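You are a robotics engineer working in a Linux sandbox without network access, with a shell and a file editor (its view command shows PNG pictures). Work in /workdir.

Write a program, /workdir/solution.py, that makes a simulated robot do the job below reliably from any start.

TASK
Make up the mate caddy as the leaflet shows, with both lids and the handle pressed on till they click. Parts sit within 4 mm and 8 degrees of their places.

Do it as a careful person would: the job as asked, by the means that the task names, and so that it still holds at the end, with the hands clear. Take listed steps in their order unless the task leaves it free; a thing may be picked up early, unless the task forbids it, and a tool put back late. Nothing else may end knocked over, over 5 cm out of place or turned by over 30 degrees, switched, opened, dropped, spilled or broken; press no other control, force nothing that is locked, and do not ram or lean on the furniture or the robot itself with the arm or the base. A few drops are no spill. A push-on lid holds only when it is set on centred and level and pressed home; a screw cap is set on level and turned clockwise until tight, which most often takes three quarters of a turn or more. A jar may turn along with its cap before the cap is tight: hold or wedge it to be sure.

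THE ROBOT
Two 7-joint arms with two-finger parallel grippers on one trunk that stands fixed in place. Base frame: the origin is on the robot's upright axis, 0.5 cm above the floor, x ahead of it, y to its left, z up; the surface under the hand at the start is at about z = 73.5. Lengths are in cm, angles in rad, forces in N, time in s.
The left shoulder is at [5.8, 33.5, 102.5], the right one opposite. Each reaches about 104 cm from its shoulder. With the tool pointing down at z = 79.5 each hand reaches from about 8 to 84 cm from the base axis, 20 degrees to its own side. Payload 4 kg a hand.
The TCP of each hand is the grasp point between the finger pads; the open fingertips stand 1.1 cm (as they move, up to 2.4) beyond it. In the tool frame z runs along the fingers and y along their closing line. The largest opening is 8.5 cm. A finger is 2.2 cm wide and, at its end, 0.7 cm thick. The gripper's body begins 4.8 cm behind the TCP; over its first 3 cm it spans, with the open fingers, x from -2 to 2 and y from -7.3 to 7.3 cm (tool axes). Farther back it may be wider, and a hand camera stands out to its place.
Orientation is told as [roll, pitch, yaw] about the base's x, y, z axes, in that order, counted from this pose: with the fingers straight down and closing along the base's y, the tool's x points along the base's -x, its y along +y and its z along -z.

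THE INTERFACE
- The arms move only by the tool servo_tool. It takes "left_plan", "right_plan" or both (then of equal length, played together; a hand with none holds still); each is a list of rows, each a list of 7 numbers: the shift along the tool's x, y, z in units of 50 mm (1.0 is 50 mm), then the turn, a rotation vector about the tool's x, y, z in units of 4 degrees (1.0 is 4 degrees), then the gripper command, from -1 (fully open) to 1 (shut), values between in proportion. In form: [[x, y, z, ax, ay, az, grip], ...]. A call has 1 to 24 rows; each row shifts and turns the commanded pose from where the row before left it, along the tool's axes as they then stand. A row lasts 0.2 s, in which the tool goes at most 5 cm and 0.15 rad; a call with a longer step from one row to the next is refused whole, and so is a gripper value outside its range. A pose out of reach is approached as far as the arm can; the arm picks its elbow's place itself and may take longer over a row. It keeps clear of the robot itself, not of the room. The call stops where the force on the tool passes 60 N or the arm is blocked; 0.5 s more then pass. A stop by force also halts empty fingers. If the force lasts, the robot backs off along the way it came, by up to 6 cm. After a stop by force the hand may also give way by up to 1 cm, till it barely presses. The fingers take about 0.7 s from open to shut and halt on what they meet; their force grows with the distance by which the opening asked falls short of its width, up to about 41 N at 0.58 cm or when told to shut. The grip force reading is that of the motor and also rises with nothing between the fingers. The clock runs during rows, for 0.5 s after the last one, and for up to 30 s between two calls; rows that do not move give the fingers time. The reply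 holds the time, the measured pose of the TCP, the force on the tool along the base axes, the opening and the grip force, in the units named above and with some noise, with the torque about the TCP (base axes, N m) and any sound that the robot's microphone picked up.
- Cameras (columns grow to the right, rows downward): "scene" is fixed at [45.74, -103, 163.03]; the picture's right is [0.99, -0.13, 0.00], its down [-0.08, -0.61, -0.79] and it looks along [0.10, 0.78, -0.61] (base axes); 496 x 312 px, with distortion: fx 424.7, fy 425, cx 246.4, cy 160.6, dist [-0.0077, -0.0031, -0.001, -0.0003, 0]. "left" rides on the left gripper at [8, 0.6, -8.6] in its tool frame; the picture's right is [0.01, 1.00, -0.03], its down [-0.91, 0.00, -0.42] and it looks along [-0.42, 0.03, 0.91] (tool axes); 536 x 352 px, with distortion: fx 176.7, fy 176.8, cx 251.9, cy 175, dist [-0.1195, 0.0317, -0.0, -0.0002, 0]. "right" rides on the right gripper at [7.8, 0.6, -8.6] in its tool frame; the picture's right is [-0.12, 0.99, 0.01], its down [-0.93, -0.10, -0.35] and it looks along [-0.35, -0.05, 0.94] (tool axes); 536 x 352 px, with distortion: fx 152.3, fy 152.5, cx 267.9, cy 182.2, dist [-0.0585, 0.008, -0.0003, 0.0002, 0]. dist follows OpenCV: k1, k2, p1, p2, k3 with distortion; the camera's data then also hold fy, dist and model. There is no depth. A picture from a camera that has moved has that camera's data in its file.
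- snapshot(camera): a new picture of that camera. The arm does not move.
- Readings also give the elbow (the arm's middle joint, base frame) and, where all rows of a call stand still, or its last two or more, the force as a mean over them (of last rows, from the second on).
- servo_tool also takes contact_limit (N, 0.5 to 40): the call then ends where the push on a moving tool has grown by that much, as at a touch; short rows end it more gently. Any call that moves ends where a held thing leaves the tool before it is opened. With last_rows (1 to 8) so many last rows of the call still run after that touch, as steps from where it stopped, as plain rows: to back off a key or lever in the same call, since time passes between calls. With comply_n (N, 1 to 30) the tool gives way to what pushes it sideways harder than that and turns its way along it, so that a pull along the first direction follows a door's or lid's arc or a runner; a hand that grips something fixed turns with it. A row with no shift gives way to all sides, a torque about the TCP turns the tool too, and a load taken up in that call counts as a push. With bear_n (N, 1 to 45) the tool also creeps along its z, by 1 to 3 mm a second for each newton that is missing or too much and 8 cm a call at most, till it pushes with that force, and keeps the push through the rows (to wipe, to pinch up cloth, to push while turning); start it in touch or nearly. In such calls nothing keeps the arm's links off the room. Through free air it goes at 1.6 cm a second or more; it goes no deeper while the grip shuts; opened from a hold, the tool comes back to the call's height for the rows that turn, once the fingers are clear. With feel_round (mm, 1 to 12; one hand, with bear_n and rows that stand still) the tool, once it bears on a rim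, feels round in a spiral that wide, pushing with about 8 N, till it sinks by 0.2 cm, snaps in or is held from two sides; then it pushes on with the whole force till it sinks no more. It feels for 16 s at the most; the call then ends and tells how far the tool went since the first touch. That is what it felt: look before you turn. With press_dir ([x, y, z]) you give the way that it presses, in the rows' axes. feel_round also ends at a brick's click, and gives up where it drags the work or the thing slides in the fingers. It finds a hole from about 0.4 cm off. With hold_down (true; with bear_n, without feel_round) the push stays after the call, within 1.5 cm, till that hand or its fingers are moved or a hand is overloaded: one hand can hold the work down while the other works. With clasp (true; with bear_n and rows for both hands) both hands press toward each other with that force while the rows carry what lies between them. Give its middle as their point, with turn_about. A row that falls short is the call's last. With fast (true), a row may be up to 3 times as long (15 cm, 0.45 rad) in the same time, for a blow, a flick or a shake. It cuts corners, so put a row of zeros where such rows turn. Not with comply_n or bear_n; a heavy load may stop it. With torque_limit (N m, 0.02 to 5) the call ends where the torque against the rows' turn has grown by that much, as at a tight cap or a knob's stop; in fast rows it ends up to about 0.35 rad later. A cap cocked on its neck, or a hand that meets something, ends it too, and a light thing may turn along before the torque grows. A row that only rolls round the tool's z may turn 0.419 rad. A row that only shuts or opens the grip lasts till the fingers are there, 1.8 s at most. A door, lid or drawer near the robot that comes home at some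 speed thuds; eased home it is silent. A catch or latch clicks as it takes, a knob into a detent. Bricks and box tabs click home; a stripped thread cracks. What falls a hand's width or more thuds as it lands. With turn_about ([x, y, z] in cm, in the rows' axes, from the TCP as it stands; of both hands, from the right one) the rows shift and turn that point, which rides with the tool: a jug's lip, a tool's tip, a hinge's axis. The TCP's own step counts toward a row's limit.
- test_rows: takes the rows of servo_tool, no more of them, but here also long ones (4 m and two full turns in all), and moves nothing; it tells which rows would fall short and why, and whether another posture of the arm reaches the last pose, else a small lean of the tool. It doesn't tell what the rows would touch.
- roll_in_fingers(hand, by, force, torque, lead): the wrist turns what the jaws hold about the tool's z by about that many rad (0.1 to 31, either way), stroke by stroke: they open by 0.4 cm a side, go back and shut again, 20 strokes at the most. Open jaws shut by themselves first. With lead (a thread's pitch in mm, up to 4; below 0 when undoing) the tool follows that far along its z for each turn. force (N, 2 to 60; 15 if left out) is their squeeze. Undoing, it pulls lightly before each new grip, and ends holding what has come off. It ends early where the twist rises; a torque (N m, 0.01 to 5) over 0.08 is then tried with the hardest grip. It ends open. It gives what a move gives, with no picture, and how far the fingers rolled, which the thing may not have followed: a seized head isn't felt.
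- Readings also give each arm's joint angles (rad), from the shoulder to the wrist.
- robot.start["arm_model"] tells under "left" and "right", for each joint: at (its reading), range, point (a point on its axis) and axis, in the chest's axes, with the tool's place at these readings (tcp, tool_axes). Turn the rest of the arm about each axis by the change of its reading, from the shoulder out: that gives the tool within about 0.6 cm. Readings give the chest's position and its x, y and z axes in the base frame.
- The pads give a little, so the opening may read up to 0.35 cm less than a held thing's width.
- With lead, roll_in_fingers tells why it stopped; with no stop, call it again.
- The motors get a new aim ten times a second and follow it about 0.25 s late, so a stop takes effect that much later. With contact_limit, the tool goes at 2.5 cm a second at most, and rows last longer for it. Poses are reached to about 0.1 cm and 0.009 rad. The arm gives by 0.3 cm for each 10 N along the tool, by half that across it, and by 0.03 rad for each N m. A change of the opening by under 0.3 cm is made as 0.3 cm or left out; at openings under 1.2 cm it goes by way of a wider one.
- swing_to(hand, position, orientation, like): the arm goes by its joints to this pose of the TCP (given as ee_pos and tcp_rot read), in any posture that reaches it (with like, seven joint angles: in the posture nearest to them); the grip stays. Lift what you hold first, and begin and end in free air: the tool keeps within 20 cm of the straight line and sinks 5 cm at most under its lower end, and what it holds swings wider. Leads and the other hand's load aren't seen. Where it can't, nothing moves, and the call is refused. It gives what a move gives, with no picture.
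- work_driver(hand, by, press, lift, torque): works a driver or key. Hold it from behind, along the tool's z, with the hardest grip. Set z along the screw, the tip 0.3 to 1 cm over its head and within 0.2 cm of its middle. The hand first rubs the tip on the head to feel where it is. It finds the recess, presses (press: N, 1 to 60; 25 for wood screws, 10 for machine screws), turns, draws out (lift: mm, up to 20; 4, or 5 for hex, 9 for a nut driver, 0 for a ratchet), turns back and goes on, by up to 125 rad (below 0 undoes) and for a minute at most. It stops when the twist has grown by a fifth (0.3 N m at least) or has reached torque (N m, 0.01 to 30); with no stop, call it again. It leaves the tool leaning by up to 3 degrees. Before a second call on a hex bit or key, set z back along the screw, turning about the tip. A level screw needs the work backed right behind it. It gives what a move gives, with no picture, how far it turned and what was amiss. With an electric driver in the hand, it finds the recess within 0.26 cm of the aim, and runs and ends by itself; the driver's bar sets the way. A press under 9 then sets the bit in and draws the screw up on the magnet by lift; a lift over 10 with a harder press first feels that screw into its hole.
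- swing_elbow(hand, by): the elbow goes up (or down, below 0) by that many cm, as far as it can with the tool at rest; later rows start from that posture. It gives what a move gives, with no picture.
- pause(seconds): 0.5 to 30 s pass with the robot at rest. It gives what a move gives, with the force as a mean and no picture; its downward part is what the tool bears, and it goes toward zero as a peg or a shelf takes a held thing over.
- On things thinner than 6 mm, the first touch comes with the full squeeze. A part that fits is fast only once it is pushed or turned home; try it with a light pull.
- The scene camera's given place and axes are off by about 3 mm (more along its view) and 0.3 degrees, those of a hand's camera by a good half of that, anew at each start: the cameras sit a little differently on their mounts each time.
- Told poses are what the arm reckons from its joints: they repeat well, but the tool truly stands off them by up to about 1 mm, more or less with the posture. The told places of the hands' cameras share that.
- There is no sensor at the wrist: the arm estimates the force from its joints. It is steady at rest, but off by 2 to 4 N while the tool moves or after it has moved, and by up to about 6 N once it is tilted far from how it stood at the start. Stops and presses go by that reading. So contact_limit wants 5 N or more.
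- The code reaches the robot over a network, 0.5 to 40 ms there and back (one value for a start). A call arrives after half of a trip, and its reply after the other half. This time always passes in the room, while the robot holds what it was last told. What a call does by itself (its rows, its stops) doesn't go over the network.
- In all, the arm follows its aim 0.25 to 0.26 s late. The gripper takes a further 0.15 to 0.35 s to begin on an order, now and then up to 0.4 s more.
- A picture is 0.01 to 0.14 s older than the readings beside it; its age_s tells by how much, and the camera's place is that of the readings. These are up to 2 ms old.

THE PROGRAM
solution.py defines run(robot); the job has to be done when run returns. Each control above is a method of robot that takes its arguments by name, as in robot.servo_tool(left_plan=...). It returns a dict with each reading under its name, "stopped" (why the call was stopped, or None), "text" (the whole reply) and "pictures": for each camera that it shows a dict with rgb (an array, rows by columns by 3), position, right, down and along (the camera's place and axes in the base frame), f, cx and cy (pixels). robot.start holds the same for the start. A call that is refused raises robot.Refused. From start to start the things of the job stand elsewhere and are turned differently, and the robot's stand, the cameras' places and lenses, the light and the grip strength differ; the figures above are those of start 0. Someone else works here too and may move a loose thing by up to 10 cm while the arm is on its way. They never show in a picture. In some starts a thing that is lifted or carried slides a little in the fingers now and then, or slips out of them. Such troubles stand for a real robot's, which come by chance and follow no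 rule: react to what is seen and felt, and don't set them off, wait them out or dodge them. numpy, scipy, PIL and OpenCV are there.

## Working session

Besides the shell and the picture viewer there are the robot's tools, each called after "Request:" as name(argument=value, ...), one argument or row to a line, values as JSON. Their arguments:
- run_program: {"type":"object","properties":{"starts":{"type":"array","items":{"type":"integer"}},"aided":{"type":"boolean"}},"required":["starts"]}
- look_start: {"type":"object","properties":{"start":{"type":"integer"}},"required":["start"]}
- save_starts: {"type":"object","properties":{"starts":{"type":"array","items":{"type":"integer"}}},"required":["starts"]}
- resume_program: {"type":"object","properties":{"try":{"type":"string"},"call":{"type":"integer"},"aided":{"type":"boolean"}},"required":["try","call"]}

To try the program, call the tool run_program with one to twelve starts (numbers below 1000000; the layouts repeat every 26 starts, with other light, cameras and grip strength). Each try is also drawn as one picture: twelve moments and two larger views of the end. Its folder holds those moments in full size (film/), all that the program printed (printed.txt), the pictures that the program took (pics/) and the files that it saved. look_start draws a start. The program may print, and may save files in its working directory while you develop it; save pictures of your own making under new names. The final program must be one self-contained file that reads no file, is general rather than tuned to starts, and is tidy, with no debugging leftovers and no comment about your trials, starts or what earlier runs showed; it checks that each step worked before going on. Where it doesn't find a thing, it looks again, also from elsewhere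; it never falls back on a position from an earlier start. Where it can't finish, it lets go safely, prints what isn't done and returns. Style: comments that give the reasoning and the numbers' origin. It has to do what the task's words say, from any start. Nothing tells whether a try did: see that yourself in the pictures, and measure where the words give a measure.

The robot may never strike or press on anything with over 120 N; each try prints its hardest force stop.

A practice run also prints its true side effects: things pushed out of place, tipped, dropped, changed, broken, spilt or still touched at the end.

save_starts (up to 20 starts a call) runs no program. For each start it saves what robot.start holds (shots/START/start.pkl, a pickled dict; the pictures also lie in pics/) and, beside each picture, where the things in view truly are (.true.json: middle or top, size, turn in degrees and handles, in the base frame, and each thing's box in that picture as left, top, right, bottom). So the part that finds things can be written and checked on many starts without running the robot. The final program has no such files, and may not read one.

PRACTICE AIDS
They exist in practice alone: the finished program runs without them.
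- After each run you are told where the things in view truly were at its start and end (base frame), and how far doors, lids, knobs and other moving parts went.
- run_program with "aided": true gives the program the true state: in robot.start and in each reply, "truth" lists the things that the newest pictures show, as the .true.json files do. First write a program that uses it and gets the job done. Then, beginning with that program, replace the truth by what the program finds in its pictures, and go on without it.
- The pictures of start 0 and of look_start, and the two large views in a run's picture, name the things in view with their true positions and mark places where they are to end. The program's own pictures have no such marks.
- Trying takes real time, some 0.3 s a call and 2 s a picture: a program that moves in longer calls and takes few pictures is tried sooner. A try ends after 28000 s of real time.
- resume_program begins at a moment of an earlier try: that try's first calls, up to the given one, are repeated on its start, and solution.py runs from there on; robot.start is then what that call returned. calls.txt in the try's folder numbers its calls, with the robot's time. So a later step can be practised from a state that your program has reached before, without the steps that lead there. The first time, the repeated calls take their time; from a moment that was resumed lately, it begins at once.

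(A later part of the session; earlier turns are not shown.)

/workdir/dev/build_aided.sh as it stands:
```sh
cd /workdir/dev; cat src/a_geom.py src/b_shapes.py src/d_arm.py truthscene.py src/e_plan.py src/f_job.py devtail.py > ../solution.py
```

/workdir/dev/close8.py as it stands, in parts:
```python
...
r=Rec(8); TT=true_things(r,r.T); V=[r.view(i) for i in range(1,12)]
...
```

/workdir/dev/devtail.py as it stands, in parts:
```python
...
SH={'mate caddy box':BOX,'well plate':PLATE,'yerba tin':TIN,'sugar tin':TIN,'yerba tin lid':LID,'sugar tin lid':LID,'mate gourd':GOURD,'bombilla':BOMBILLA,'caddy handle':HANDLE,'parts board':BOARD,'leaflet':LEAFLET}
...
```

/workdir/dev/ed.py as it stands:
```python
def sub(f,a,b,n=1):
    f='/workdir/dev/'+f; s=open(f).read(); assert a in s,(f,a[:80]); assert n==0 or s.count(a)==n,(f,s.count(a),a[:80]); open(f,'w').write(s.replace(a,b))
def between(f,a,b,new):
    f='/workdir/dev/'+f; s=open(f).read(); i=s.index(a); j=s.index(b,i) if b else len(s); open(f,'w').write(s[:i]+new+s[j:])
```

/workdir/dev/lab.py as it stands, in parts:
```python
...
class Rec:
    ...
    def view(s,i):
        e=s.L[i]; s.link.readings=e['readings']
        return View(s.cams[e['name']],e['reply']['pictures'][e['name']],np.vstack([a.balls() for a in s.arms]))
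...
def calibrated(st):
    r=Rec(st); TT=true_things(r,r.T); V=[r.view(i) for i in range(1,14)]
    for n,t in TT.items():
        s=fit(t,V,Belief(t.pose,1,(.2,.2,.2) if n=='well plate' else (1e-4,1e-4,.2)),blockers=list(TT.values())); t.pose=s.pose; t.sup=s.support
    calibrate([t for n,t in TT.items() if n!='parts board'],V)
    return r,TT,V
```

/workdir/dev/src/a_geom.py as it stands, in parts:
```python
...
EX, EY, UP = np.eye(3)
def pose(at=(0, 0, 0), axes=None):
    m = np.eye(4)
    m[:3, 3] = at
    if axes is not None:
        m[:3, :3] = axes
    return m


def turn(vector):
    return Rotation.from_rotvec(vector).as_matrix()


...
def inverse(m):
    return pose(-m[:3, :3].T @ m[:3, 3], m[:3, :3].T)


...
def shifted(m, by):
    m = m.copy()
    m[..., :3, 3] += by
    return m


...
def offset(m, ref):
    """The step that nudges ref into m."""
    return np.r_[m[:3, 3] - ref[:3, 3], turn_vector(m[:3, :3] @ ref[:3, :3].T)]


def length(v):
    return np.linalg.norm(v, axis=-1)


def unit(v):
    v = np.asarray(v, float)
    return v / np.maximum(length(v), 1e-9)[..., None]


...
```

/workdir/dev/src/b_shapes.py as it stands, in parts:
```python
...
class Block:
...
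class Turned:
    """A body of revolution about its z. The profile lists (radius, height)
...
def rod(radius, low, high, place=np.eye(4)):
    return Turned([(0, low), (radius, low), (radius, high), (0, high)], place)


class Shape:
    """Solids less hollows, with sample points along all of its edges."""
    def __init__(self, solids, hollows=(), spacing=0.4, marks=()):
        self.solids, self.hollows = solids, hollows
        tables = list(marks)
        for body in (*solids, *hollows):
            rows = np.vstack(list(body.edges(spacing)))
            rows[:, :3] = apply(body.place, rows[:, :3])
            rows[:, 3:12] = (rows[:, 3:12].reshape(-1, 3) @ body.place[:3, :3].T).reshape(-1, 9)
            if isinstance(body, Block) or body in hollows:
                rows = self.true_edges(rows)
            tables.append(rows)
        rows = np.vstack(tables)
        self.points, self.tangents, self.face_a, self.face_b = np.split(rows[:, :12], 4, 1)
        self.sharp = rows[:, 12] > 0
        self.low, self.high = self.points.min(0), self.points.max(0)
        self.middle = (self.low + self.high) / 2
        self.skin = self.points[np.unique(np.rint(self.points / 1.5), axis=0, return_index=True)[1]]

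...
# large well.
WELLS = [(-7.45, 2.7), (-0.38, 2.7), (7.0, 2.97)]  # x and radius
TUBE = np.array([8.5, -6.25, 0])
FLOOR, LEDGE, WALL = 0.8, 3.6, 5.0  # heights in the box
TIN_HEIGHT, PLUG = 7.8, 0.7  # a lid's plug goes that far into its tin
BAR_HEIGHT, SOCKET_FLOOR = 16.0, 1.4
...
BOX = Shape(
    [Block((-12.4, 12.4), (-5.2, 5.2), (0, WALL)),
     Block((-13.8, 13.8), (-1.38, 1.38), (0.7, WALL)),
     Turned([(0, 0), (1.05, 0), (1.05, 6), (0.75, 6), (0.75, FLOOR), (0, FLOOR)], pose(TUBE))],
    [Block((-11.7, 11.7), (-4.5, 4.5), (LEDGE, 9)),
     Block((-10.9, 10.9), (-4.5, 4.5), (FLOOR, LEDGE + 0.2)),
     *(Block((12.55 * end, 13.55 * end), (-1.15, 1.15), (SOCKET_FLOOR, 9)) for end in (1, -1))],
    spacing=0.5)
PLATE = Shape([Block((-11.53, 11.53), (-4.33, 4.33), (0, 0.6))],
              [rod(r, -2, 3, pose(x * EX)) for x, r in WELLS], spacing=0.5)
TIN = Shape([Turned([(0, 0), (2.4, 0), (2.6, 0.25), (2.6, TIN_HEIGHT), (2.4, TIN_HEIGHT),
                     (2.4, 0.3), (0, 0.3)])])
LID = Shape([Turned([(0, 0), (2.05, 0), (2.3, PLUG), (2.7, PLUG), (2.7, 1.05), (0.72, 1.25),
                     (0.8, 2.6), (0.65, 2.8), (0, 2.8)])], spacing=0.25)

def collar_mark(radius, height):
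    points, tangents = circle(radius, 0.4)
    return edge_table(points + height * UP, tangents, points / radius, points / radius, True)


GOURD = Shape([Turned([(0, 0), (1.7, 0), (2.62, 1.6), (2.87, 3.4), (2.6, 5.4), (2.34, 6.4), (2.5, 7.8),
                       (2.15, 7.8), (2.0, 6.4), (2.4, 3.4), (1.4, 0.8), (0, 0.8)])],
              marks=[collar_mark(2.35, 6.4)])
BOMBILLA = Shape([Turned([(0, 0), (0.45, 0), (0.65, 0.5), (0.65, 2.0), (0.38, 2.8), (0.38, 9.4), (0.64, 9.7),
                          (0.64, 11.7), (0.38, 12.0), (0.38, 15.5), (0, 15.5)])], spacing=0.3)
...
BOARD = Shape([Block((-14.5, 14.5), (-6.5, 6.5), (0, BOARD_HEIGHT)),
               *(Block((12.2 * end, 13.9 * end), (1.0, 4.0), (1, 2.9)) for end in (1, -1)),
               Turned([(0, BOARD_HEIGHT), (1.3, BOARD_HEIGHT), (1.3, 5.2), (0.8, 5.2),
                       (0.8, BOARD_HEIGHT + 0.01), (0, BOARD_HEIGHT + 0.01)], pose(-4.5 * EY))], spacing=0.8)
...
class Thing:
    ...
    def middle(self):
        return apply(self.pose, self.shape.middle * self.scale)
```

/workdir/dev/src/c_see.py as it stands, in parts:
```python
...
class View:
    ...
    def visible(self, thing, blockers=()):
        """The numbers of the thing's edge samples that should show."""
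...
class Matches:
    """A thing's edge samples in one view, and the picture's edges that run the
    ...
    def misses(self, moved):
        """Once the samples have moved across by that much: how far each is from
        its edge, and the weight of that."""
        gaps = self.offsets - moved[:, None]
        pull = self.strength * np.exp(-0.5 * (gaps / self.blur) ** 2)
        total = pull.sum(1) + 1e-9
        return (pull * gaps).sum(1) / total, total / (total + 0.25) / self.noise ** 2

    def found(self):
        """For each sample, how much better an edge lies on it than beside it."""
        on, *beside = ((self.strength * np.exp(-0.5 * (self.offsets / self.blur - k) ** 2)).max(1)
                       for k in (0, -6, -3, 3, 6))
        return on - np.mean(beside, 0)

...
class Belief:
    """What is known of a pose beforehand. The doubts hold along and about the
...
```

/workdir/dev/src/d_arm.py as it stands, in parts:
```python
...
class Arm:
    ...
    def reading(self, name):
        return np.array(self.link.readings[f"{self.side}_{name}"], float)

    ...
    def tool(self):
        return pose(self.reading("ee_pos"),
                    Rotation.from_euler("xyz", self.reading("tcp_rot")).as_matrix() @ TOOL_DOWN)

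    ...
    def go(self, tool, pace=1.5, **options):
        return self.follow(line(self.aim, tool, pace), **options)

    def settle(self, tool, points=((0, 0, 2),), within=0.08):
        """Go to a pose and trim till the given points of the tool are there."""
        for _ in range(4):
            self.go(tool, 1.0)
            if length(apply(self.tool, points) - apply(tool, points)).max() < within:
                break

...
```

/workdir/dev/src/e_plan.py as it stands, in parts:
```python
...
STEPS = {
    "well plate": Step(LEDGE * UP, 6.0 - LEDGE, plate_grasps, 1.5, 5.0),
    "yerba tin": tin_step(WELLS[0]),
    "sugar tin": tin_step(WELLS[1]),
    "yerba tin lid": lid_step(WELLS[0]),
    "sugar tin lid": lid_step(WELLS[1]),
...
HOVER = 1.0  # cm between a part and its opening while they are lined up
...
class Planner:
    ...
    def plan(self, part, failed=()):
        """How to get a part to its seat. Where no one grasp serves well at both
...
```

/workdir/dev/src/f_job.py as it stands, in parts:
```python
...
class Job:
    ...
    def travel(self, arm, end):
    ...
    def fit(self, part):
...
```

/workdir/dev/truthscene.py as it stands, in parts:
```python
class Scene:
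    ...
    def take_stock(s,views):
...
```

View /tmp/m.png

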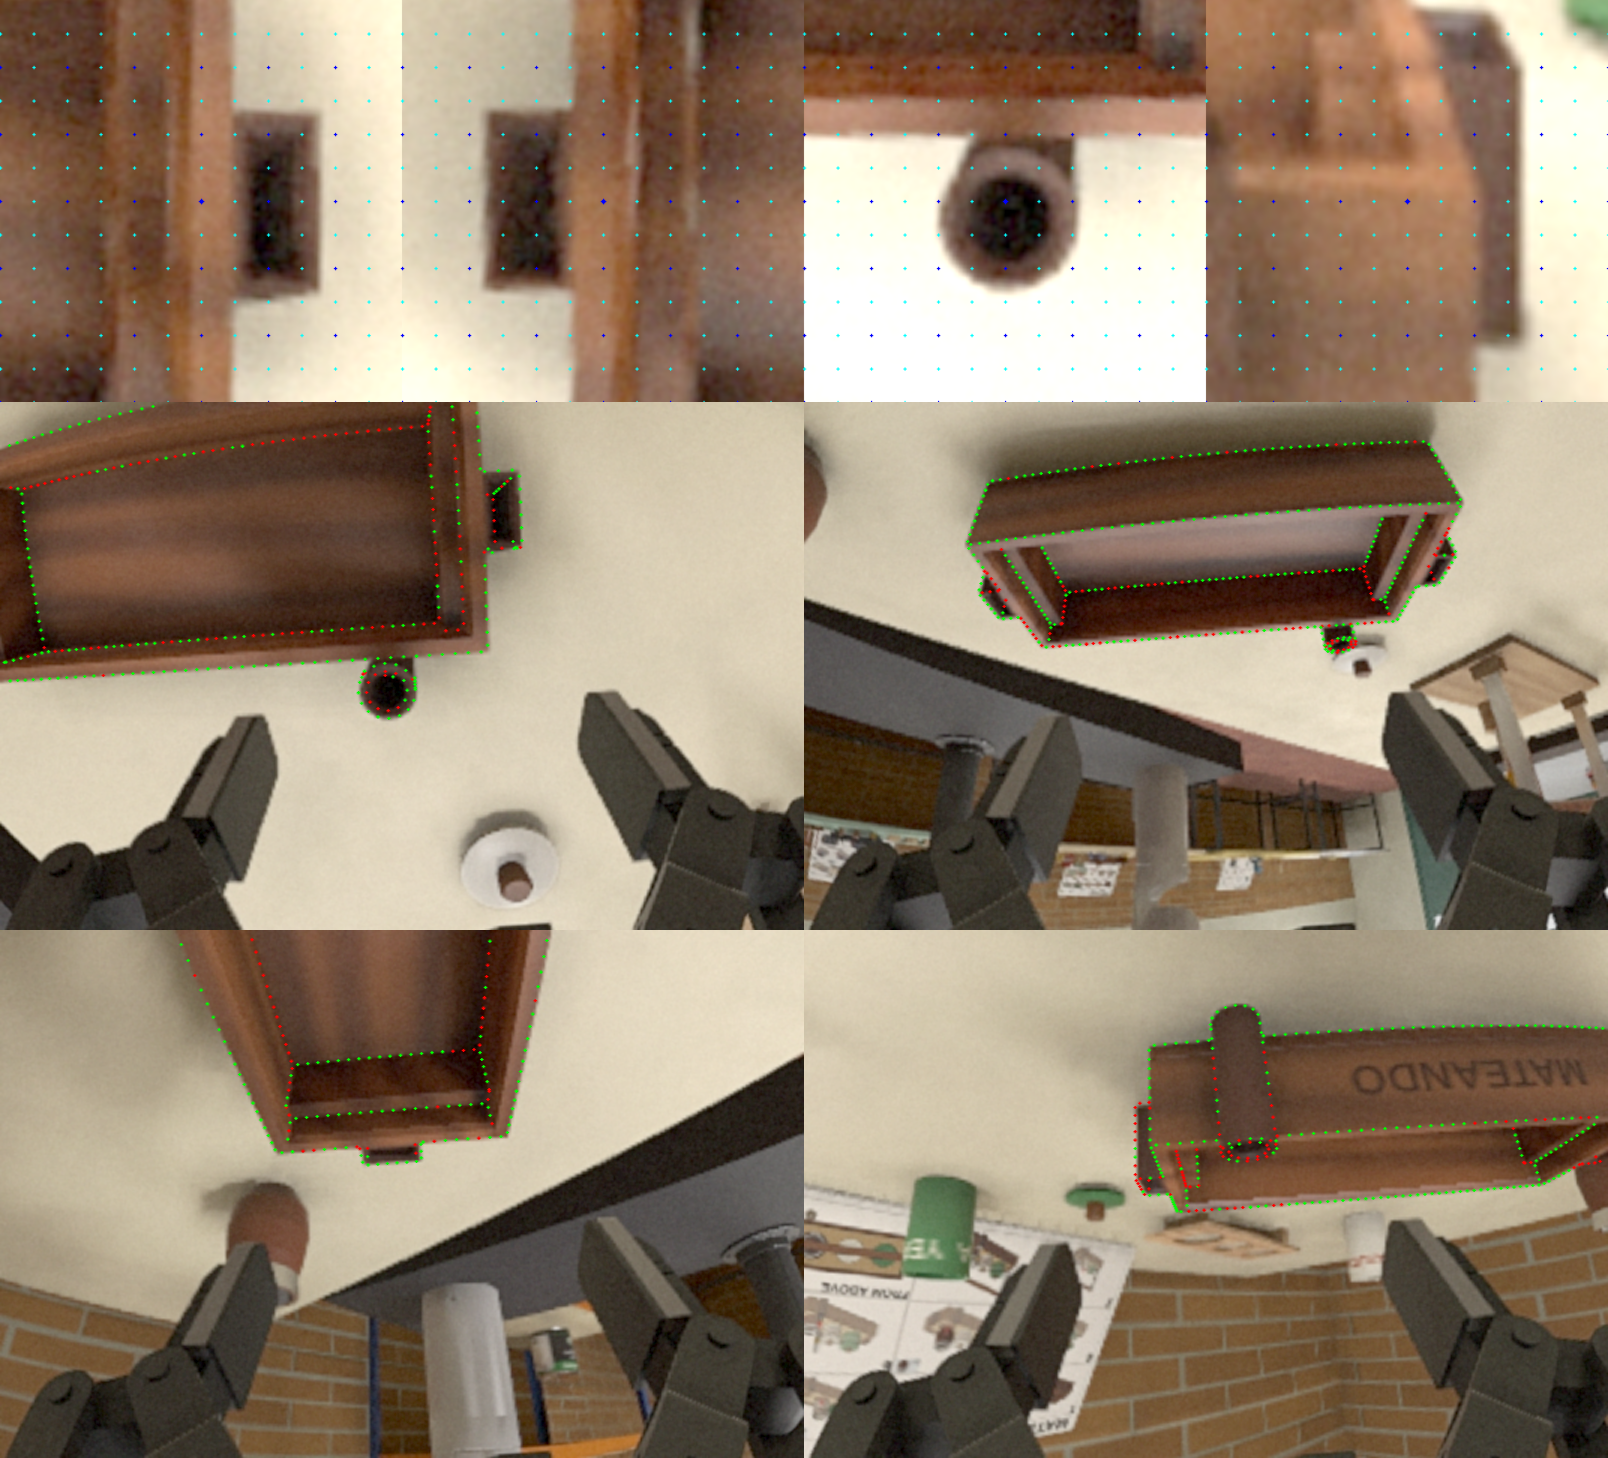

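```bash
cd /workdir/dev && python - <<'E'
from ed import *
sub('src/b_shapes.py','''            if isinstance(body, Block) or body in hollows:
''','''            if body in hollows:  # its rims lie where it breaks out of the first solid
                levels = np.clip(rows[:, 2], 0, 2 * solids[0].half[2])
                kept = (levels == rows[:, 2]) | (rows[:, 5] == 0)
                rows[:, 2] = levels
                rows = rows[kept]
            if isinstance(body, Block) or body in hollows:
''')
sub('src/b_shapes.py','Block((-13.8, 13.8), (-1.38, 1.38), (0.7, WALL))','Block((-13.7, 13.7), (-1.33, 1.33), (1.0, WALL))')
sub('src/b_shapes.py','(12.55 * end, 13.55 * end), (-1.15, 1.15)','(12.65 * end, 13.45 * end), (-1.1, 1.1)')
between('src/b_shapes.py','BOMBILLA = ','BOARD = ','''BOMBILLA = Shape([Turned([(0, 0), (0.3, 0), (0.58, 0.45), (0.58, 3.45), (0.35, 3.55), (0.35, 9.5), (0.64, 9.75),
                          (0.64, 11.75), (0.35, 12.0), (0.35, 15.5), (0, 15.5)])], spacing=0.3)
HANDLE = Shape([*(Block((12.8 * end, 13.3 * end), (-0.95, 0.95), (0, 17)) for end in (1, -1)),
                rod(0.9, -12.8, 12.8, pose(BAR_HEIGHT * UP, turn(EY * np.pi / 2)))], spacing=0.6)
''')
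E
cat > dims.py <<'E'
from lab import *
import close8
from collections import defaultdict
G=defaultdict(list)
def gather(things,views,A):
    for t in things:
        sh=t.shape
        for v in views:
            if length(v.eye-t.middle())>36: continue
            rows=v.visible(t,A)
            if len(rows)<3: continue
            m=Matches(v,t,rows,.1); miss,w=m.misses(np.zeros(len(rows))); ac=m.across@t.pose[:3,:3]; f=m.found()
            for p,tg,a,e,ww,ff in zip(sh.points[rows],sh.tangents[rows],ac,miss/t.scale,w,f):
                c=None
                if sh in(TIN,LID,GOURD,BOMBILLA): c=np.zeros(3)
                elif sh is BOX and p[1]<-5.21: c=TUBE
                elif sh is PLATE and abs(p[0])<11 and abs(p[1])<4: c=min(WELLS,key=lambda w:abs(w[0]-p[0]))[0]*EX
                nm=[k for k,s in SH.items() if s is sh][0]
                if c is not None:
                    rad=(p-c)*(1,1,0); ring=abs(tg[2])<.01
                    key=(nm,'ring' if ring else 'side',round(c[0],1),round(length(rad),2) if ring or sh is not GOURD else 0,round(p[2],2) if ring else round(p[2]/2)*2)
                    G[key].append([a@unit(rad),a[2],a[0],a[1],e,ww,ff])
                else:
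                    k=np.abs(tg).argmax(); q=np.abs(p).round(2); q[k]=-1
                    if sh is HANDLE and abs(p[0])<12.81 and 15<p[2]<16.95 and abs(p[1])<.94:
                        if k==0: G[(nm,'bar')].append([a@unit((p-16*UP)*(0,1,1)),a[2],0,0,e,ww,ff])
                        continue
                    G[(nm,'line',*q.tolist())].append([*(a*np.where(p<0,-1,1)),0,e,ww,ff])
for st in ['c',1,2,3,5,8,9,10,11,13,14]:
    if st=='c': r,TT,V=close8.r,close8.TT,close8.V; TT={k:t for k,t in TT.items() if k!='caddy handle'}
    else: r,TT,V=calibrated(st)
    A=list(TT.values()); P=[t for t in A if t.shape is not BOARD]
    print(st,round(P[0].scale/r.sc,4),np.round([t.middle()[2]-r.T[t.name]['centre'][2] for t in P],2))
    for t in P:
        t.scale=r.sc; W=V
        if st!='c': W=V[:9]+[r.view(i) for i,e in enumerate(r.L) if e.get('part')==t.name and e['phase']=='take' and not e['loads'] and e['name']!='scene' and e['T'][t.name]['centre']==r.T[t.name]['centre']]
        t.pose=fit(t,W,Belief(t.pose,1,(.02,.02,.2)),slack=.1,blockers=A).pose
        gather([t],W,A)
for k in sorted(G,key=str):
    a=np.array(G[k]); 
    if len(a)<60: continue
    J,e,w=a[:,:4],a[:,4],a[:,5]; x=np.linalg.solve(J.T*w@J+np.eye(4)*w.sum()*.02,J.T@(w*e))
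    print(*k,len(a),x.round(2),'found',a[:,6].mean().round(2))
E
python dims.py
```

```text
c 0.9966 [ 0.04 -0.04 -0.03  0.02  0.02  0.05  0.02 -0.02]
1 0.9919 [ 0.06  0.16  0.05 -0.13  0.01  0.21  0.12  0.1   0.04]
2 0.9947 [0.17 0.19 0.19 0.37 0.07 0.21 0.24 0.15 0.08]
3 0.9952 [-0.15 -0.19 -0.16 -0.2  -0.35 -0.08 -0.08 -0.17 -0.18]
5 0.9958 [ 0.05  0.16  0.06 -0.11 -0.11  0.13  0.12 -0.01  0.01]
8 0.9972 [-0.03 -0.03 -0.   -0.06 -0.    0.07  0.02  0.01 -0.07]
9 0.9967 [-0.2  -0.07 -0.2  -0.17 -0.1  -0.04 -0.09 -0.08 -0.18]
10 0.995 [-0.1   0.03 -0.11  0.02 -0.09  0.02 -0.01 -0.01  0.02]
11 0.9956 [ 0.04  0.23  0.06 -0.07  0.03  0.2   0.14  0.36  0.17]
13 0.9952 [-0.03  0.07 -0.03 -0.19 -0.04  0.1   0.03  0.02  0.03]
14 0.9946 [-0.06  0.05  0.01 -0.14  0.    0.16  0.09  0.06  1.34]
bombilla ring 0.0 0.35 12.0 173 [ 0.05  0.08 -0.   -0.01] found 0.06
bombilla ring 0.0 0.35 15.5 292 [-0.03  0.    0.01 -0.  ] found 0.21
bombilla ring 0.0 0.35 3.55 164 [-0.02  0.01  0.    0.01] found 0.08
bombilla ring 0.0 0.58 0.45 113 [ 0.04  0.05 -0.04 -0.01] found 0.13
bombilla ring 0.0 0.58 3.45 315 [ 0.01 -0.03  0.01  0.  ] found 0.07
bombilla ring 0.0 0.64 11.75 387 [-0.03 -0.   -0.01 -0.01] found 0.23
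bombilla ring 0.0 0.64 9.75 239 [-0.06  0.01 -0.01  0.  ] found 0.25
bombilla side 0.0 0.35 12 210 [ 0.01  0.   -0.03  0.02] found 0.1
bombilla side 0.0 0.35 14 490 [ 0.01 -0.   -0.01 -0.  ] found 0.39
bombilla side 0.0 0.35 16 140 [ 0.01 -0.   -0.03 -0.02] found 0.26
bombilla side 0.0 0.35 4 258 [-0.    0.   -0.01  0.  ] found 0.14
bombilla side 0.0 0.35 6 415 [-0.01  0.    0.   -0.  ] found 0.28
bombilla side 0.0 0.35 8 278 [ 0.01 -0.   -0.03 -0.01] found 0.37
bombilla side 0.0 0.58 2 163 [ 0.   -0.   -0.04 -0.03] found 0.11
bombilla side 0.0 0.58 4 77 [-0.01  0.   -0.04 -0.03] found 0.11
bombilla side 0.0 0.64 10 275 [-0.04 -0.   -0.01 -0.01] found 0.58
bombilla side 0.0 0.64 12 210 [-0.03 -0.   -0.02 -0.02] found 0.59
caddy handle bar 2400 [-0.03 -0.03  0.    0.  ] found 0.51
caddy handle line -1.0 0.95 17.0 98 [0.   0.01 0.03 0.  ] found 0.44
caddy handle line 12.8 -1.0 17.0 151 [-0.02 -0.    0.05  0.  ] found 0.34
caddy handle line 12.8 0.95 -1.0 1513 [ 0.01  0.01 -0.    0.  ] found 0.49
caddy handle line 13.3 -1.0 17.0 146 [ 0.02 -0.    0.01  0.  ] found 0.4
caddy handle line 13.3 0.95 -1.0 928 [ 0.03 -0.02 -0.    0.  ] found 0.41
mate caddy box line -1.0 1.33 5.0 87 [ 0.   -0.01 -0.    0.  ] found 0.61
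mate caddy box line -1.0 4.5 0.8 620 [ 0.   -0.04  0.02  0.  ] found 0.17
mate caddy box line -1.0 4.5 5.0 722 [-0.    0.03  0.    0.  ] found 0.3
mate caddy box line -1.0 5.2 0.0 138 [ 0.   -0.02  0.04  0.  ] found 0.61
mate caddy box line -1.0 5.2 5.0 731 [ 0.   -0.01 -0.    0.  ] found 0.56
mate caddy box line 10.9 -1.0 0.8 236 [-0.03  0.   -0.03  0.  ] found 0.48
mate caddy box line 10.9 4.5 -1.0 119 [-0.02 -0.07 -0.    0.  ] found 0.32
mate caddy box line 11.7 -1.0 3.6 236 [-0.05  0.   -0.04  0.  ] found 0.26
mate caddy box line 11.7 -1.0 5.0 263 [ 0.02 -0.    0.04  0.  ] found 0.38
mate caddy box line 12.4 -1.0 5.0 224 [-0.01  0.    0.    0.  ] found 0.69
mate caddy box line 13.7 -1.0 5.0 71 [-0.04 -0.   -0.01  0.  ] found 0.74
mate caddy box ring 8.5 0.75 6.0 72 [-0.03 -0.   -0.02 -0.02] found 0.25
mate caddy box ring 8.5 1.05 6.0 90 [-0.02 -0.01 -0.01  0.03] found 0.53
mate gourd ring 0.0 1.4 0.8 253 [-0.02 -0.02  0.01  0.  ] found -0.01
mate gourd ring 0.0 2.0 6.4 177 [-0.    0.07  0.02  0.02] found 0.28
mate gourd ring 0.0 2.15 7.8 793 [-0.03  0.01 -0.    0.01] found 0.43
mate gourd ring 0.0 2.35 6.4 269 [-0.02 -0.02 -0.   -0.01] found 0.4
mate gourd ring 0.0 2.5 7.8 908 [-0.01 -0.02 -0.01 -0.01] found 0.27
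mate gourd ring 0.0 2.62 1.6 148 [-0.02 -0.   -0.03  0.  ] found 0.48
mate gourd ring 0.0 2.87 3.4 341 [-0.03 -0.01 -0.02  0.01] found 0.25
mate gourd side 0.0 0 2 122 [-0.03 -0.02 -0.03  0.  ] found 0.51
mate gourd side 0.0 0 4 167 [-0.02  0.02 -0.02  0.  ] found 0.44
mate gourd side 0.0 0 6 94 [-0.03  0.01 -0.   -0.  ] found 0.47
well plate line -1.0 4.33 0.0 712 [ 0.   -0.06  0.01  0.  ] found 0.47
well plate line -1.0 4.33 0.6 1985 [-0.   -0.   -0.03  0.  ] found 0.57
well plate line 11.53 -1.0 0.6 782 [-0.01 -0.   -0.02  0.  ] found 0.51
well plate ring -0.4 2.7 0.0 569 [-0.    0.1   0.01 -0.01] found 0.53
well plate ring -0.4 2.7 0.6 909 [-0.06 -0.01  0.01  0.  ] found 0.61
well plate ring -7.4 2.7 0.0 586 [ 0.01  0.03 -0.03 -0.01] found 0.41
well plate ring -7.4 2.7 0.6 983 [-0.06  0.   -0.01 -0.01] found 0.61
well plate ring 7.0 2.97 0.0 631 [0.01 0.03 0.02 0.  ] found 0.46
well plate ring 7.0 2.97 0.6 1013 [-0.05 -0.    0.02  0.  ] found 0.63
yerba tin lid ring 0.0 0.65 2.8 758 [ 0.04  0.01 -0.    0.01] found 0.39
yerba tin lid ring 0.0 0.72 1.25 412 [ 0.02  0.04 -0.   -0.  ] found 0.58
yerba tin lid ring 0.0 0.8 2.6 905 [-0.01  0.08 -0.01 -0.01] found 0.37
yerba tin lid ring 0.0 2.7 0.7 1180 [-0.01  0.01  0.    0.  ] found 0.4
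yerba tin lid ring 0.0 2.7 1.05 3178 [ 0. -0.  0. -0.] found 0.52
yerba tin lid side 0.0 0.73 2 86 [ 0.04 -0.03 -0.01  0.  ] found 0.6
yerba tin lid side 0.0 0.74 2 81 [ 0.05 -0.    0.   -0.  ] found 0.58
yerba tin lid side 0.0 0.76 2 82 [ 0.05 -0.   -0.01 -0.  ] found 0.55
yerba tin lid side 0.0 0.78 2 82 [ 0.05 -0.   -0.   -0.  ] found 0.5
yerba tin lid side 0.0 0.79 2 81 [ 0.04 -0.   -0.01  0.01] found 0.48
yerba tin lid side 0.0 2.7 0 81 [-0.    0.   -0.01 -0.01] found 0.54
yerba tin ring 0.0 2.4 0.3 764 [-0.02  0.04 -0.   -0.  ] found 0.41
yerba tin ring 0.0 2.4 7.8 1729 [ 0.01  0.02 -0.    0.01] found 0.4
yerba tin ring 0.0 2.6 0.25 695 [-0.02 -0.03  0.   -0.01] found 0.35
yerba tin ring 0.0 2.6 7.8 1862 [-0.04  0.    0.   -0.01] found 0.34
yerba tin side 0.0 2.6 0 88 [-0.02  0.    0.01  0.02] found 0.41
yerba tin side 0.0 2.6 2 259 [-0.02  0.    0.01  0.01] found 0.36
yerba tin side 0.0 2.6 4 296 [-0.02 -0.    0.01  0.  ] found 0.31
yerba tin side 0.0 2.6 6 316 [-0.02  0.    0.    0.  ] found 0.36
yerba tin side 0.0 2.6 8 130 [-0.03  0.    0.    0.01] found 0.33
```

```bash
cd /workdir/dev && python - <<'E'
from ed import *
sub('src/b_shapes.py','''     Block((-10.9, 10.9), (-4.5, 4.5), (FLOOR, LEDGE + 0.2)),
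''','''     *(Block((-10.9, 10.9), (-4.5, 4.5), z) for z in ((FLOOR, 9), (LEDGE - 0.5, LEDGE))),
''')
sub('src/b_shapes.py','[(-7.45, 2.7), (-0.38, 2.7), (7.0, 2.97)]','[(-7.47, 2.68), (-0.38, 2.68), (7.0, 2.95)]')
between('src/b_shapes.py','LID = ','\n\ndef collar','''LID = Shape([Turned([(0, 0), (2.05, 0), (2.28, 0.25), (2.28, PLUG), (2.7, PLUG), (2.7, 1.05), (0.77, 1.25),
                     (0.79, 2.68), (0.69, 2.8), (0, 2.8)])], spacing=0.25)
''')
sub('src/b_shapes.py','(2.4, 3.4), (1.4, 0.8), (0, 0.8)]','(2.4, 3.4), (2.1, 1.8), (1.3, 0.8), (0, 0.3)]')
sub('src/b_shapes.py','0.64, ','0.62, ',2)
E
cat > probe.py <<'E'
_put=Job.put
def put(self,part,plan):
    if plan.final and part.name not in('sugar tin','sugar tin lid'):
        arm, step = plan.arm, STEPS[part.name]
        on_box = inverse(self.scene.box.pose) @ plan.goal
        rise = step.entry * part.scale + HOVER
        def tool_at(h,o=(0,0,0)): return shifted(self.scene.box.pose @ pose(o) @ on_box @ inverse(arm.hold), h * UP)
        self.travel(arm,tool_at(rise))
        for d in ((1,0,0),(0,1,0),(0,-1,0)):
            for o in (.15,.25,.35,.5):
                self.scene.take_stock(0); part.pose[:3,:3]=(arm.tool@arm.hold)[:3,:3]; b0=self.scene.box.pose
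                off=np.array(d)*o; arm.settle(tool_at(rise-.5,off))
                arm.go(tool_at(max(step.entry*part.scale-2.3,0.2),off),.3,contact_limit=6)
                print('TOL',part.name,d,o,'left',round(arm.tool[2,3]-tool_at(0)[2,3],2),'entry',round(step.entry*part.scale,2),'box moved',offset(self.scene.box.pose,b0)[:2],'F',arm.reading('ft_force'),bool(arm.link.readings['stopped']))
                st=arm.link.readings['stopped']; arm.go(tool_at(rise-.5,off),1)
                if st: break
    _put(self,part,plan)
Job.put=put
E
cat src/a_geom.py src/b_shapes.py src/d_arm.py truthscene.py src/e_plan.py src/f_job.py probe.py devtail.py > ../solution.py
```

```text
(no output)
```

Request:
run_program(
  starts=[8,7],
  aided=true,
)

```text
start 8: the program ran to its end; ended at 530 s after 495 calls; force stops 0; side effects: none; picture: runs/015_start8/film.png
truly, at the start (base frame, cm): mate caddy box middle [48.9, 10.6, 77.8], turned -33.0 degrees; well plate middle [72.5, 32.4, 77.2], turned -90.0 degrees; yerba tin middle [80.4, 2.4, 78.7], turned 91.0 degrees; sugar tin middle [58.9, 40.5, 78.7], turned 109.0 degrees; mate gourd middle [36.0, 30.8, 78.7], turned 93.0 degrees; bombilla middle [60.7, -34.2, 83.5], turned -57.0 degrees; yerba tin lid middle [72.8, 11.8, 76.3], turned -2.0 degrees; sugar tin lid middle [51.1, -10.4, 76.3], turned -156.0 degrees; caddy handle middle [66.7, -31.4, 84.2], turned -65.0 degrees
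truly, at the end (base frame, cm): mate caddy box middle [48.9, 9.8, 77.8], turned -32.0 degrees; well plate middle [49.4, 10.6, 78.7], turned -32.0 degrees; yerba tin middle [43.4, 14.2, 79.4], turned 30.0 degrees; sugar tin middle [49.1, 10.7, 79.4], turned 69.0 degrees; mate gourd middle [54.9, 7.0, 79.4], turned 73.0 degrees; bombilla middle [52.8, 1.5, 83.1], turned -35.0 degrees; yerba tin lid middle [43.4, 14.2, 83.8], turned -7.0 degrees; sugar tin lid middle [49.1, 10.7, 83.8], turned -136.0 degrees; caddy handle middle [48.5, 9.1, 86.8], turned -32.0 degrees

start 7: the program ran to its end; ended at 569 s after 477 calls; force stops 0; side effects: none; picture: runs/015_start7/film.png
truly, at the start (base frame, cm): mate caddy box middle [48.2, -23.5, 77.6], turned 155.0 degrees; well plate middle [79.0, 0.7, 76.0], turned -115.0 degrees; yerba tin middle [87.2, -6.1, 78.5], turned -126.0 degrees; sugar tin middle [57.7, -5.3, 78.5], turned -96.0 degrees; mate gourd middle [61.3, 4.2, 78.5], turned 72.0 degrees; bombilla middle [55.5, -62.9, 83.9], turned 179.0 degrees; yerba tin lid middle [43.2, -39.3, 75.9], turned -135.0 degrees; sugar tin lid middle [70.7, -41.2, 75.9], turned -160.0 degrees; caddy handle middle [62.9, -64.2, 84.7], turned 102.0 degrees; parts board middle [60.3, -62.6, 77.2], turned -86.0 degrees; ribbed rest middle [78.0, 0.8, 75.3], turned -106.0 degrees
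truly, at the end (base frame, cm): mate caddy box middle [48.1, -23.7, 77.6], turned 155.0 degrees; well plate middle [47.7, -24.8, 78.5], turned 155.0 degrees; yerba tin middle [55.0, -28.2, 79.4], turned -104.0 degrees; sugar tin middle [48.1, -24.9, 79.4], turned -115.0 degrees; mate gourd middle [40.9, -21.6, 79.4], turned 53.0 degrees; bombilla middle [42.3, -14.9, 83.5], turned -131.0 degrees; yerba tin lid middle [55.0, -28.2, 84.3], turned -115.0 degrees; sugar tin lid middle [48.1, -24.9, 84.3], turned -145.0 degrees; caddy handle middle [47.7, -24.7, 85.0], turned 155.0 degrees
```

```bash
cd /workdir; for s in 8 7; do grep -E "^TOL" runs/015_start$s/printed.txt | sed 's/entry [0-9.]* box moved \[[^]]*\]//; s/TOL //; s/, //g' | awk '{k=$0; sub(/\).*/,"",k); v=$0; sub(/^[^)]*\)/,"",v); gsub(/ +/," ",v); gsub(/left /,"",v); gsub(/False/,"",v); if(k!=p) printf "\n%s):",k; p=k; printf "%s|",v}'; echo; grep -E "^PLAN well|^[a-z].*: " runs/015_start$s/printed.txt; done; awk '/== put caddy handle/{f=1} f' runs/015_start8/printed.txt | grep -E "held|TOL|bear" | uniq | cut -c1-110 | awk 'NR%3==0' | head -30
```

```text
well plate (100): 0.15 1.29 F [-0.3 0.9 0.4] True|
well plate (010): 0.15 0.47 F [ 0.1 1.6 -0.6] True|
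well plate (0-10): 0.15 1.68 F [-1.1 1.3 0.7] True|
yerba tin (100): 0.15 3.06 F [ 0.7 1.7 -0.5] True|
yerba tin (010): 0.15 1.56 F [-1.8 2. 0. ] | 0.25 1.68 F [-0.8 0.7 -1.6] | 0.35 3.23 F [-0.2 3.1 -0.6] True|
yerba tin (0-10): 0.15 1.76 F [ 0. 1.8 -0.6] | 0.25 1.64 F [-0.4 1.9 -0.7] | 0.35 3.05 F [-0.8 1.9 -1.9] True|
yerba tin lid (100): 0.15 0.23 F [-0.4 1.6 0.5] | 0.25 0.45 F [-0.6 2.7 0.2] True|
yerba tin lid (010): 0.15 0.18 F [-1.2 1.4 0.6] | 0.25 0.23 F [-0.4 0.7 0.7] | 0.35 0.28 F [0.1 1.6 0.5] | 0.5 0.6 F [-1. 2.5 0.6] True|
yerba tin lid (0-10): 0.15 0.26 F [-0.2 2.3 -0.1] | 0.25 0.26 F [0.3 1.1 1.7] | 0.35 0.32 F [-0.7 2.9 2.3] | 0.5 0.58 F [-0.6 2.2 1.6] True|
mate gourd (100): 0.15 1.62 F [-1.4 2.3 -0.5] | 0.25 1.65 F [-0.1 1.3 -0.1] | 0.35 1.69 F [-0.5 2.6 -0.7] | 0.5 1.75 F [-2.2 3.6 1.3] |
mate gourd (010): 0.15 1.59 F [-0.4 3.5 0.1] | 0.25 1.72 F [-0.3 0.5 2. ] | 0.35 1.72 F [0.2 1.1 1.4] | 0.5 1.79 F [0.2 0.9 0.3] True|
mate gourd (0-10): 0.15 1.61 F [-0.3 3. -0.8] | 0.25 1.65 F [-0.1 1.8 0.3] | 0.35 1.71 F [0.4 1.8 0.8] | 0.5 1.72 F [0.2 4.2 3. ] |
bombilla (100): 0.15 2.6 F [ 0. -1.8 0.4] | 0.25 2.61 F [-0.5 -1.1 0.3] | 0.35 2.63 F [-0.2 -0.3 0.5] | 0.5 2.56 F [-0.8 -0.5 -1.2] |
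bombilla (010): 0.15 2.6 F [-0.6 -0.9 1.3] | 0.25 2.62 F [ 1.1 0.4 -1.1] | 0.35 2.59 F [ 0.2 -1.3 -1. ] | 0.5 2.49 F [-1. -1.7 -0.3] |
bombilla (0-10): 0.15 2.61 F [ 0.1 -0.4 1.2] | 0.25 2.54 F [ 0.3 -0.6 1. ] | 0.35 2.57 F [ 0.1 0.1 -0.7] | 0.5 2.61 F [ 0.1 0. -0.2] |
caddy handle (100): 0.15 3.4 F [ 0.7 -1. -1. ] True|
caddy handle (010): 0.15 3.44 F [ 0.4 -0.1 -1.2] True|
caddy handle (0-10): 0.15 3.39 F [-0.1 1.1 -0.3] True|
PLAN well plate left [38] lean 0 cost 0.18 final True cpu 0.0
yerba tin lid: it slipped out of the fingers

well plate (100): 0.15 0.29 F [-0.2 -1.3 2.7] | 0.25 0.34 F [-1. 0.2 1. ] | 0.35 1.16 F [-0.4 0.6 -0.1] True|
well plate (010): 0.15 0.33 F [-1.2 0.6 1.3] | 0.25 1.55 F [0. 1.1 1.1] True|
well plate (0-10): 0.15 0.31 F [-0.7 0.5 2.5] | 0.25 0.35 F [0.1 0.1 0.7] | 0.35 1.72 F [-0.3 -0.5 -0.5] True|
yerba tin (100): 0.15 2.17 F [0.8 0.5 1.2] | 0.25 2.22 F [ 0.9 -0.5 0.8] | 0.35 3.51 F [ 0.1 -1.4 0. ] True|
yerba tin (010): 0.15 3.5 F [-0.6 0.1 2.8] True|
yerba tin (0-10): 0.15 3.42 F [-1.1 0.1 2.8] True|
yerba tin lid (100): 0.15 0.18 F [-0.1 -1.1 1.6] | 0.25 0.18 F [0.5 0.5 1.8] | 0.35 0.21 F [ 1.7 -0.1 3. ] | 0.5 0.27 F [ 1.3 -1.3 3.5] |
yerba tin lid (010): 0.15 0.18 F [-0.8 0.6 1.6] | 0.25 0.16 F [ 0.5 -0.4 2.4] | 0.35 0.21 F [1.2 1.1 2.1] | 0.5 0.24 F [0.4 1.9 2.2] |
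yerba tin lid (0-10): 0.15 0.73 F [-0.5 -0.1 1.9] True|
mate gourd (100): 0.15 2.24 F [ 0.2 -0.6 0.5] | 0.25 2.2 F [ 0.5 -0.5 0.7] | 0.35 2.24 F [-1. -0.6 1.6] | 0.5 2.17 F [ 0.1 -0.3 1.2] |
mate gourd (010): 0.15 2.14 F [-0.3 -0.5 1.8] | 0.25 2.14 F [ 1.5 -1.2 1.2] | 0.35 2.14 F [ 0.1 0.5 -0.2] | 0.5 2.13 F [0.2 0.5 1.7] |
mate gourd (0-10): 0.15 2.19 F [ 0.2 -1.4 0.6] | 0.25 2.16 F [ 0.8 -0.4 1.5] | 0.35 2.09 F [0.9 0. 1.9] | 0.5 2.15 F [ 0.4 -0.2 1.1] |
bombilla (100): 0.15 3.18 F [ 0.9 -1. 1.4] | 0.25 3.19 F [0.5 0.4 1.3] | 0.35 3.19 F [ 1.1 -0.7 2.7] | 0.5 3.2 F [ 0.7 -0.6 2.4] |
bombilla (010): 0.15 3.19 F [-0.7 -0.9 2. ] | 0.25 3.23 F [0.8 0.7 2.2] | 0.35 3.27 F [-0.3 -0.1 0.6] | 0.5 3.28 F [0.5 1.4 1.5] |
bombilla (0-10): 0.15 3.2 F [0.3 0.3 2.3] | 0.25 3.21 F [0. 0.3 1.8] | 0.35 3.25 F [-0.6 -1. 1.7] | 0.5 3.22 F [-0.5 0.3 1.5] |
caddy handle (100): 0.15 1.59 F [ 1.4 -0.7 0.1] | 0.25 1.45 F [0.3 1.1 1. ] | 0.35 1.5 F [ 0.2 -0.6 0.5] | 0.5 1.53 F [ 0.2 0.2 -0.2] |
caddy handle (010): 0.15 4.08 F [-0.2 -0.4 -2.3] True|
caddy handle (0-10): 0.15 3.77 F [-0.9 -0.3 1.8] True|
PLAN well plate left [50] lean 20 cost 1.56 final True cpu 0.0
yerba tin: it has been moved
      held caddy handle in tool [0.05 2.45 7.62] tilt 5 z [80.2, 96.4]
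TOL caddy handle (1, 0, 0) 0.15 left 3.4 entry 3.41 box moved [0. 0.] F [ 0.7 -1.  -1. ] True
      held caddy handle in tool [0.07 2.47 7.57] tilt 5 z [79.7, 95.9]
      held caddy handle in tool [0.07 2.45 7.57] tilt 5 z [80.2, 96.4]
      held caddy handle in tool [0.11 2.43 7.54] tilt 5 z [80.1, 96.4]
      held caddy handle in tool [0.04 2.42 7.6 ] tilt 6 z [80.2, 96.4]
      held caddy handle in tool [0.05 2.44 7.48] tilt 6 z [80.7, 96.9]
      held caddy handle in tool [0.08 2.43 7.56] tilt 6 z [79.6, 95.8]
      held caddy handle in tool [0.05 2.43 7.5 ] tilt 5 z [80.0, 96.3]
      held caddy handle in tool [0.01 2.44 7.52] tilt 6 z [80.2, 96.4]
   #481 511.0 servo_t r n=4 {'bear_n': 12} [49.18, 10.36, 95.54] F [-5.6, -1.3, 12.2] w 1.63 41.3 q [1.1, 0.5,
      held caddy handle in tool [0.15 2.54 7.49] tilt 5 z [79.6, 95.8]
   #484 514.9 servo_t r n=4 {'bear_n': 33} [49.39, 10.63, 95.4] F [-5.2, -4.2, 31.7] w 1.63 42.0 q [1.0, 0.5, 
      held caddy handle in tool [-0.03  2.35  6.14] tilt 8 z [79.6, 95.8]
```

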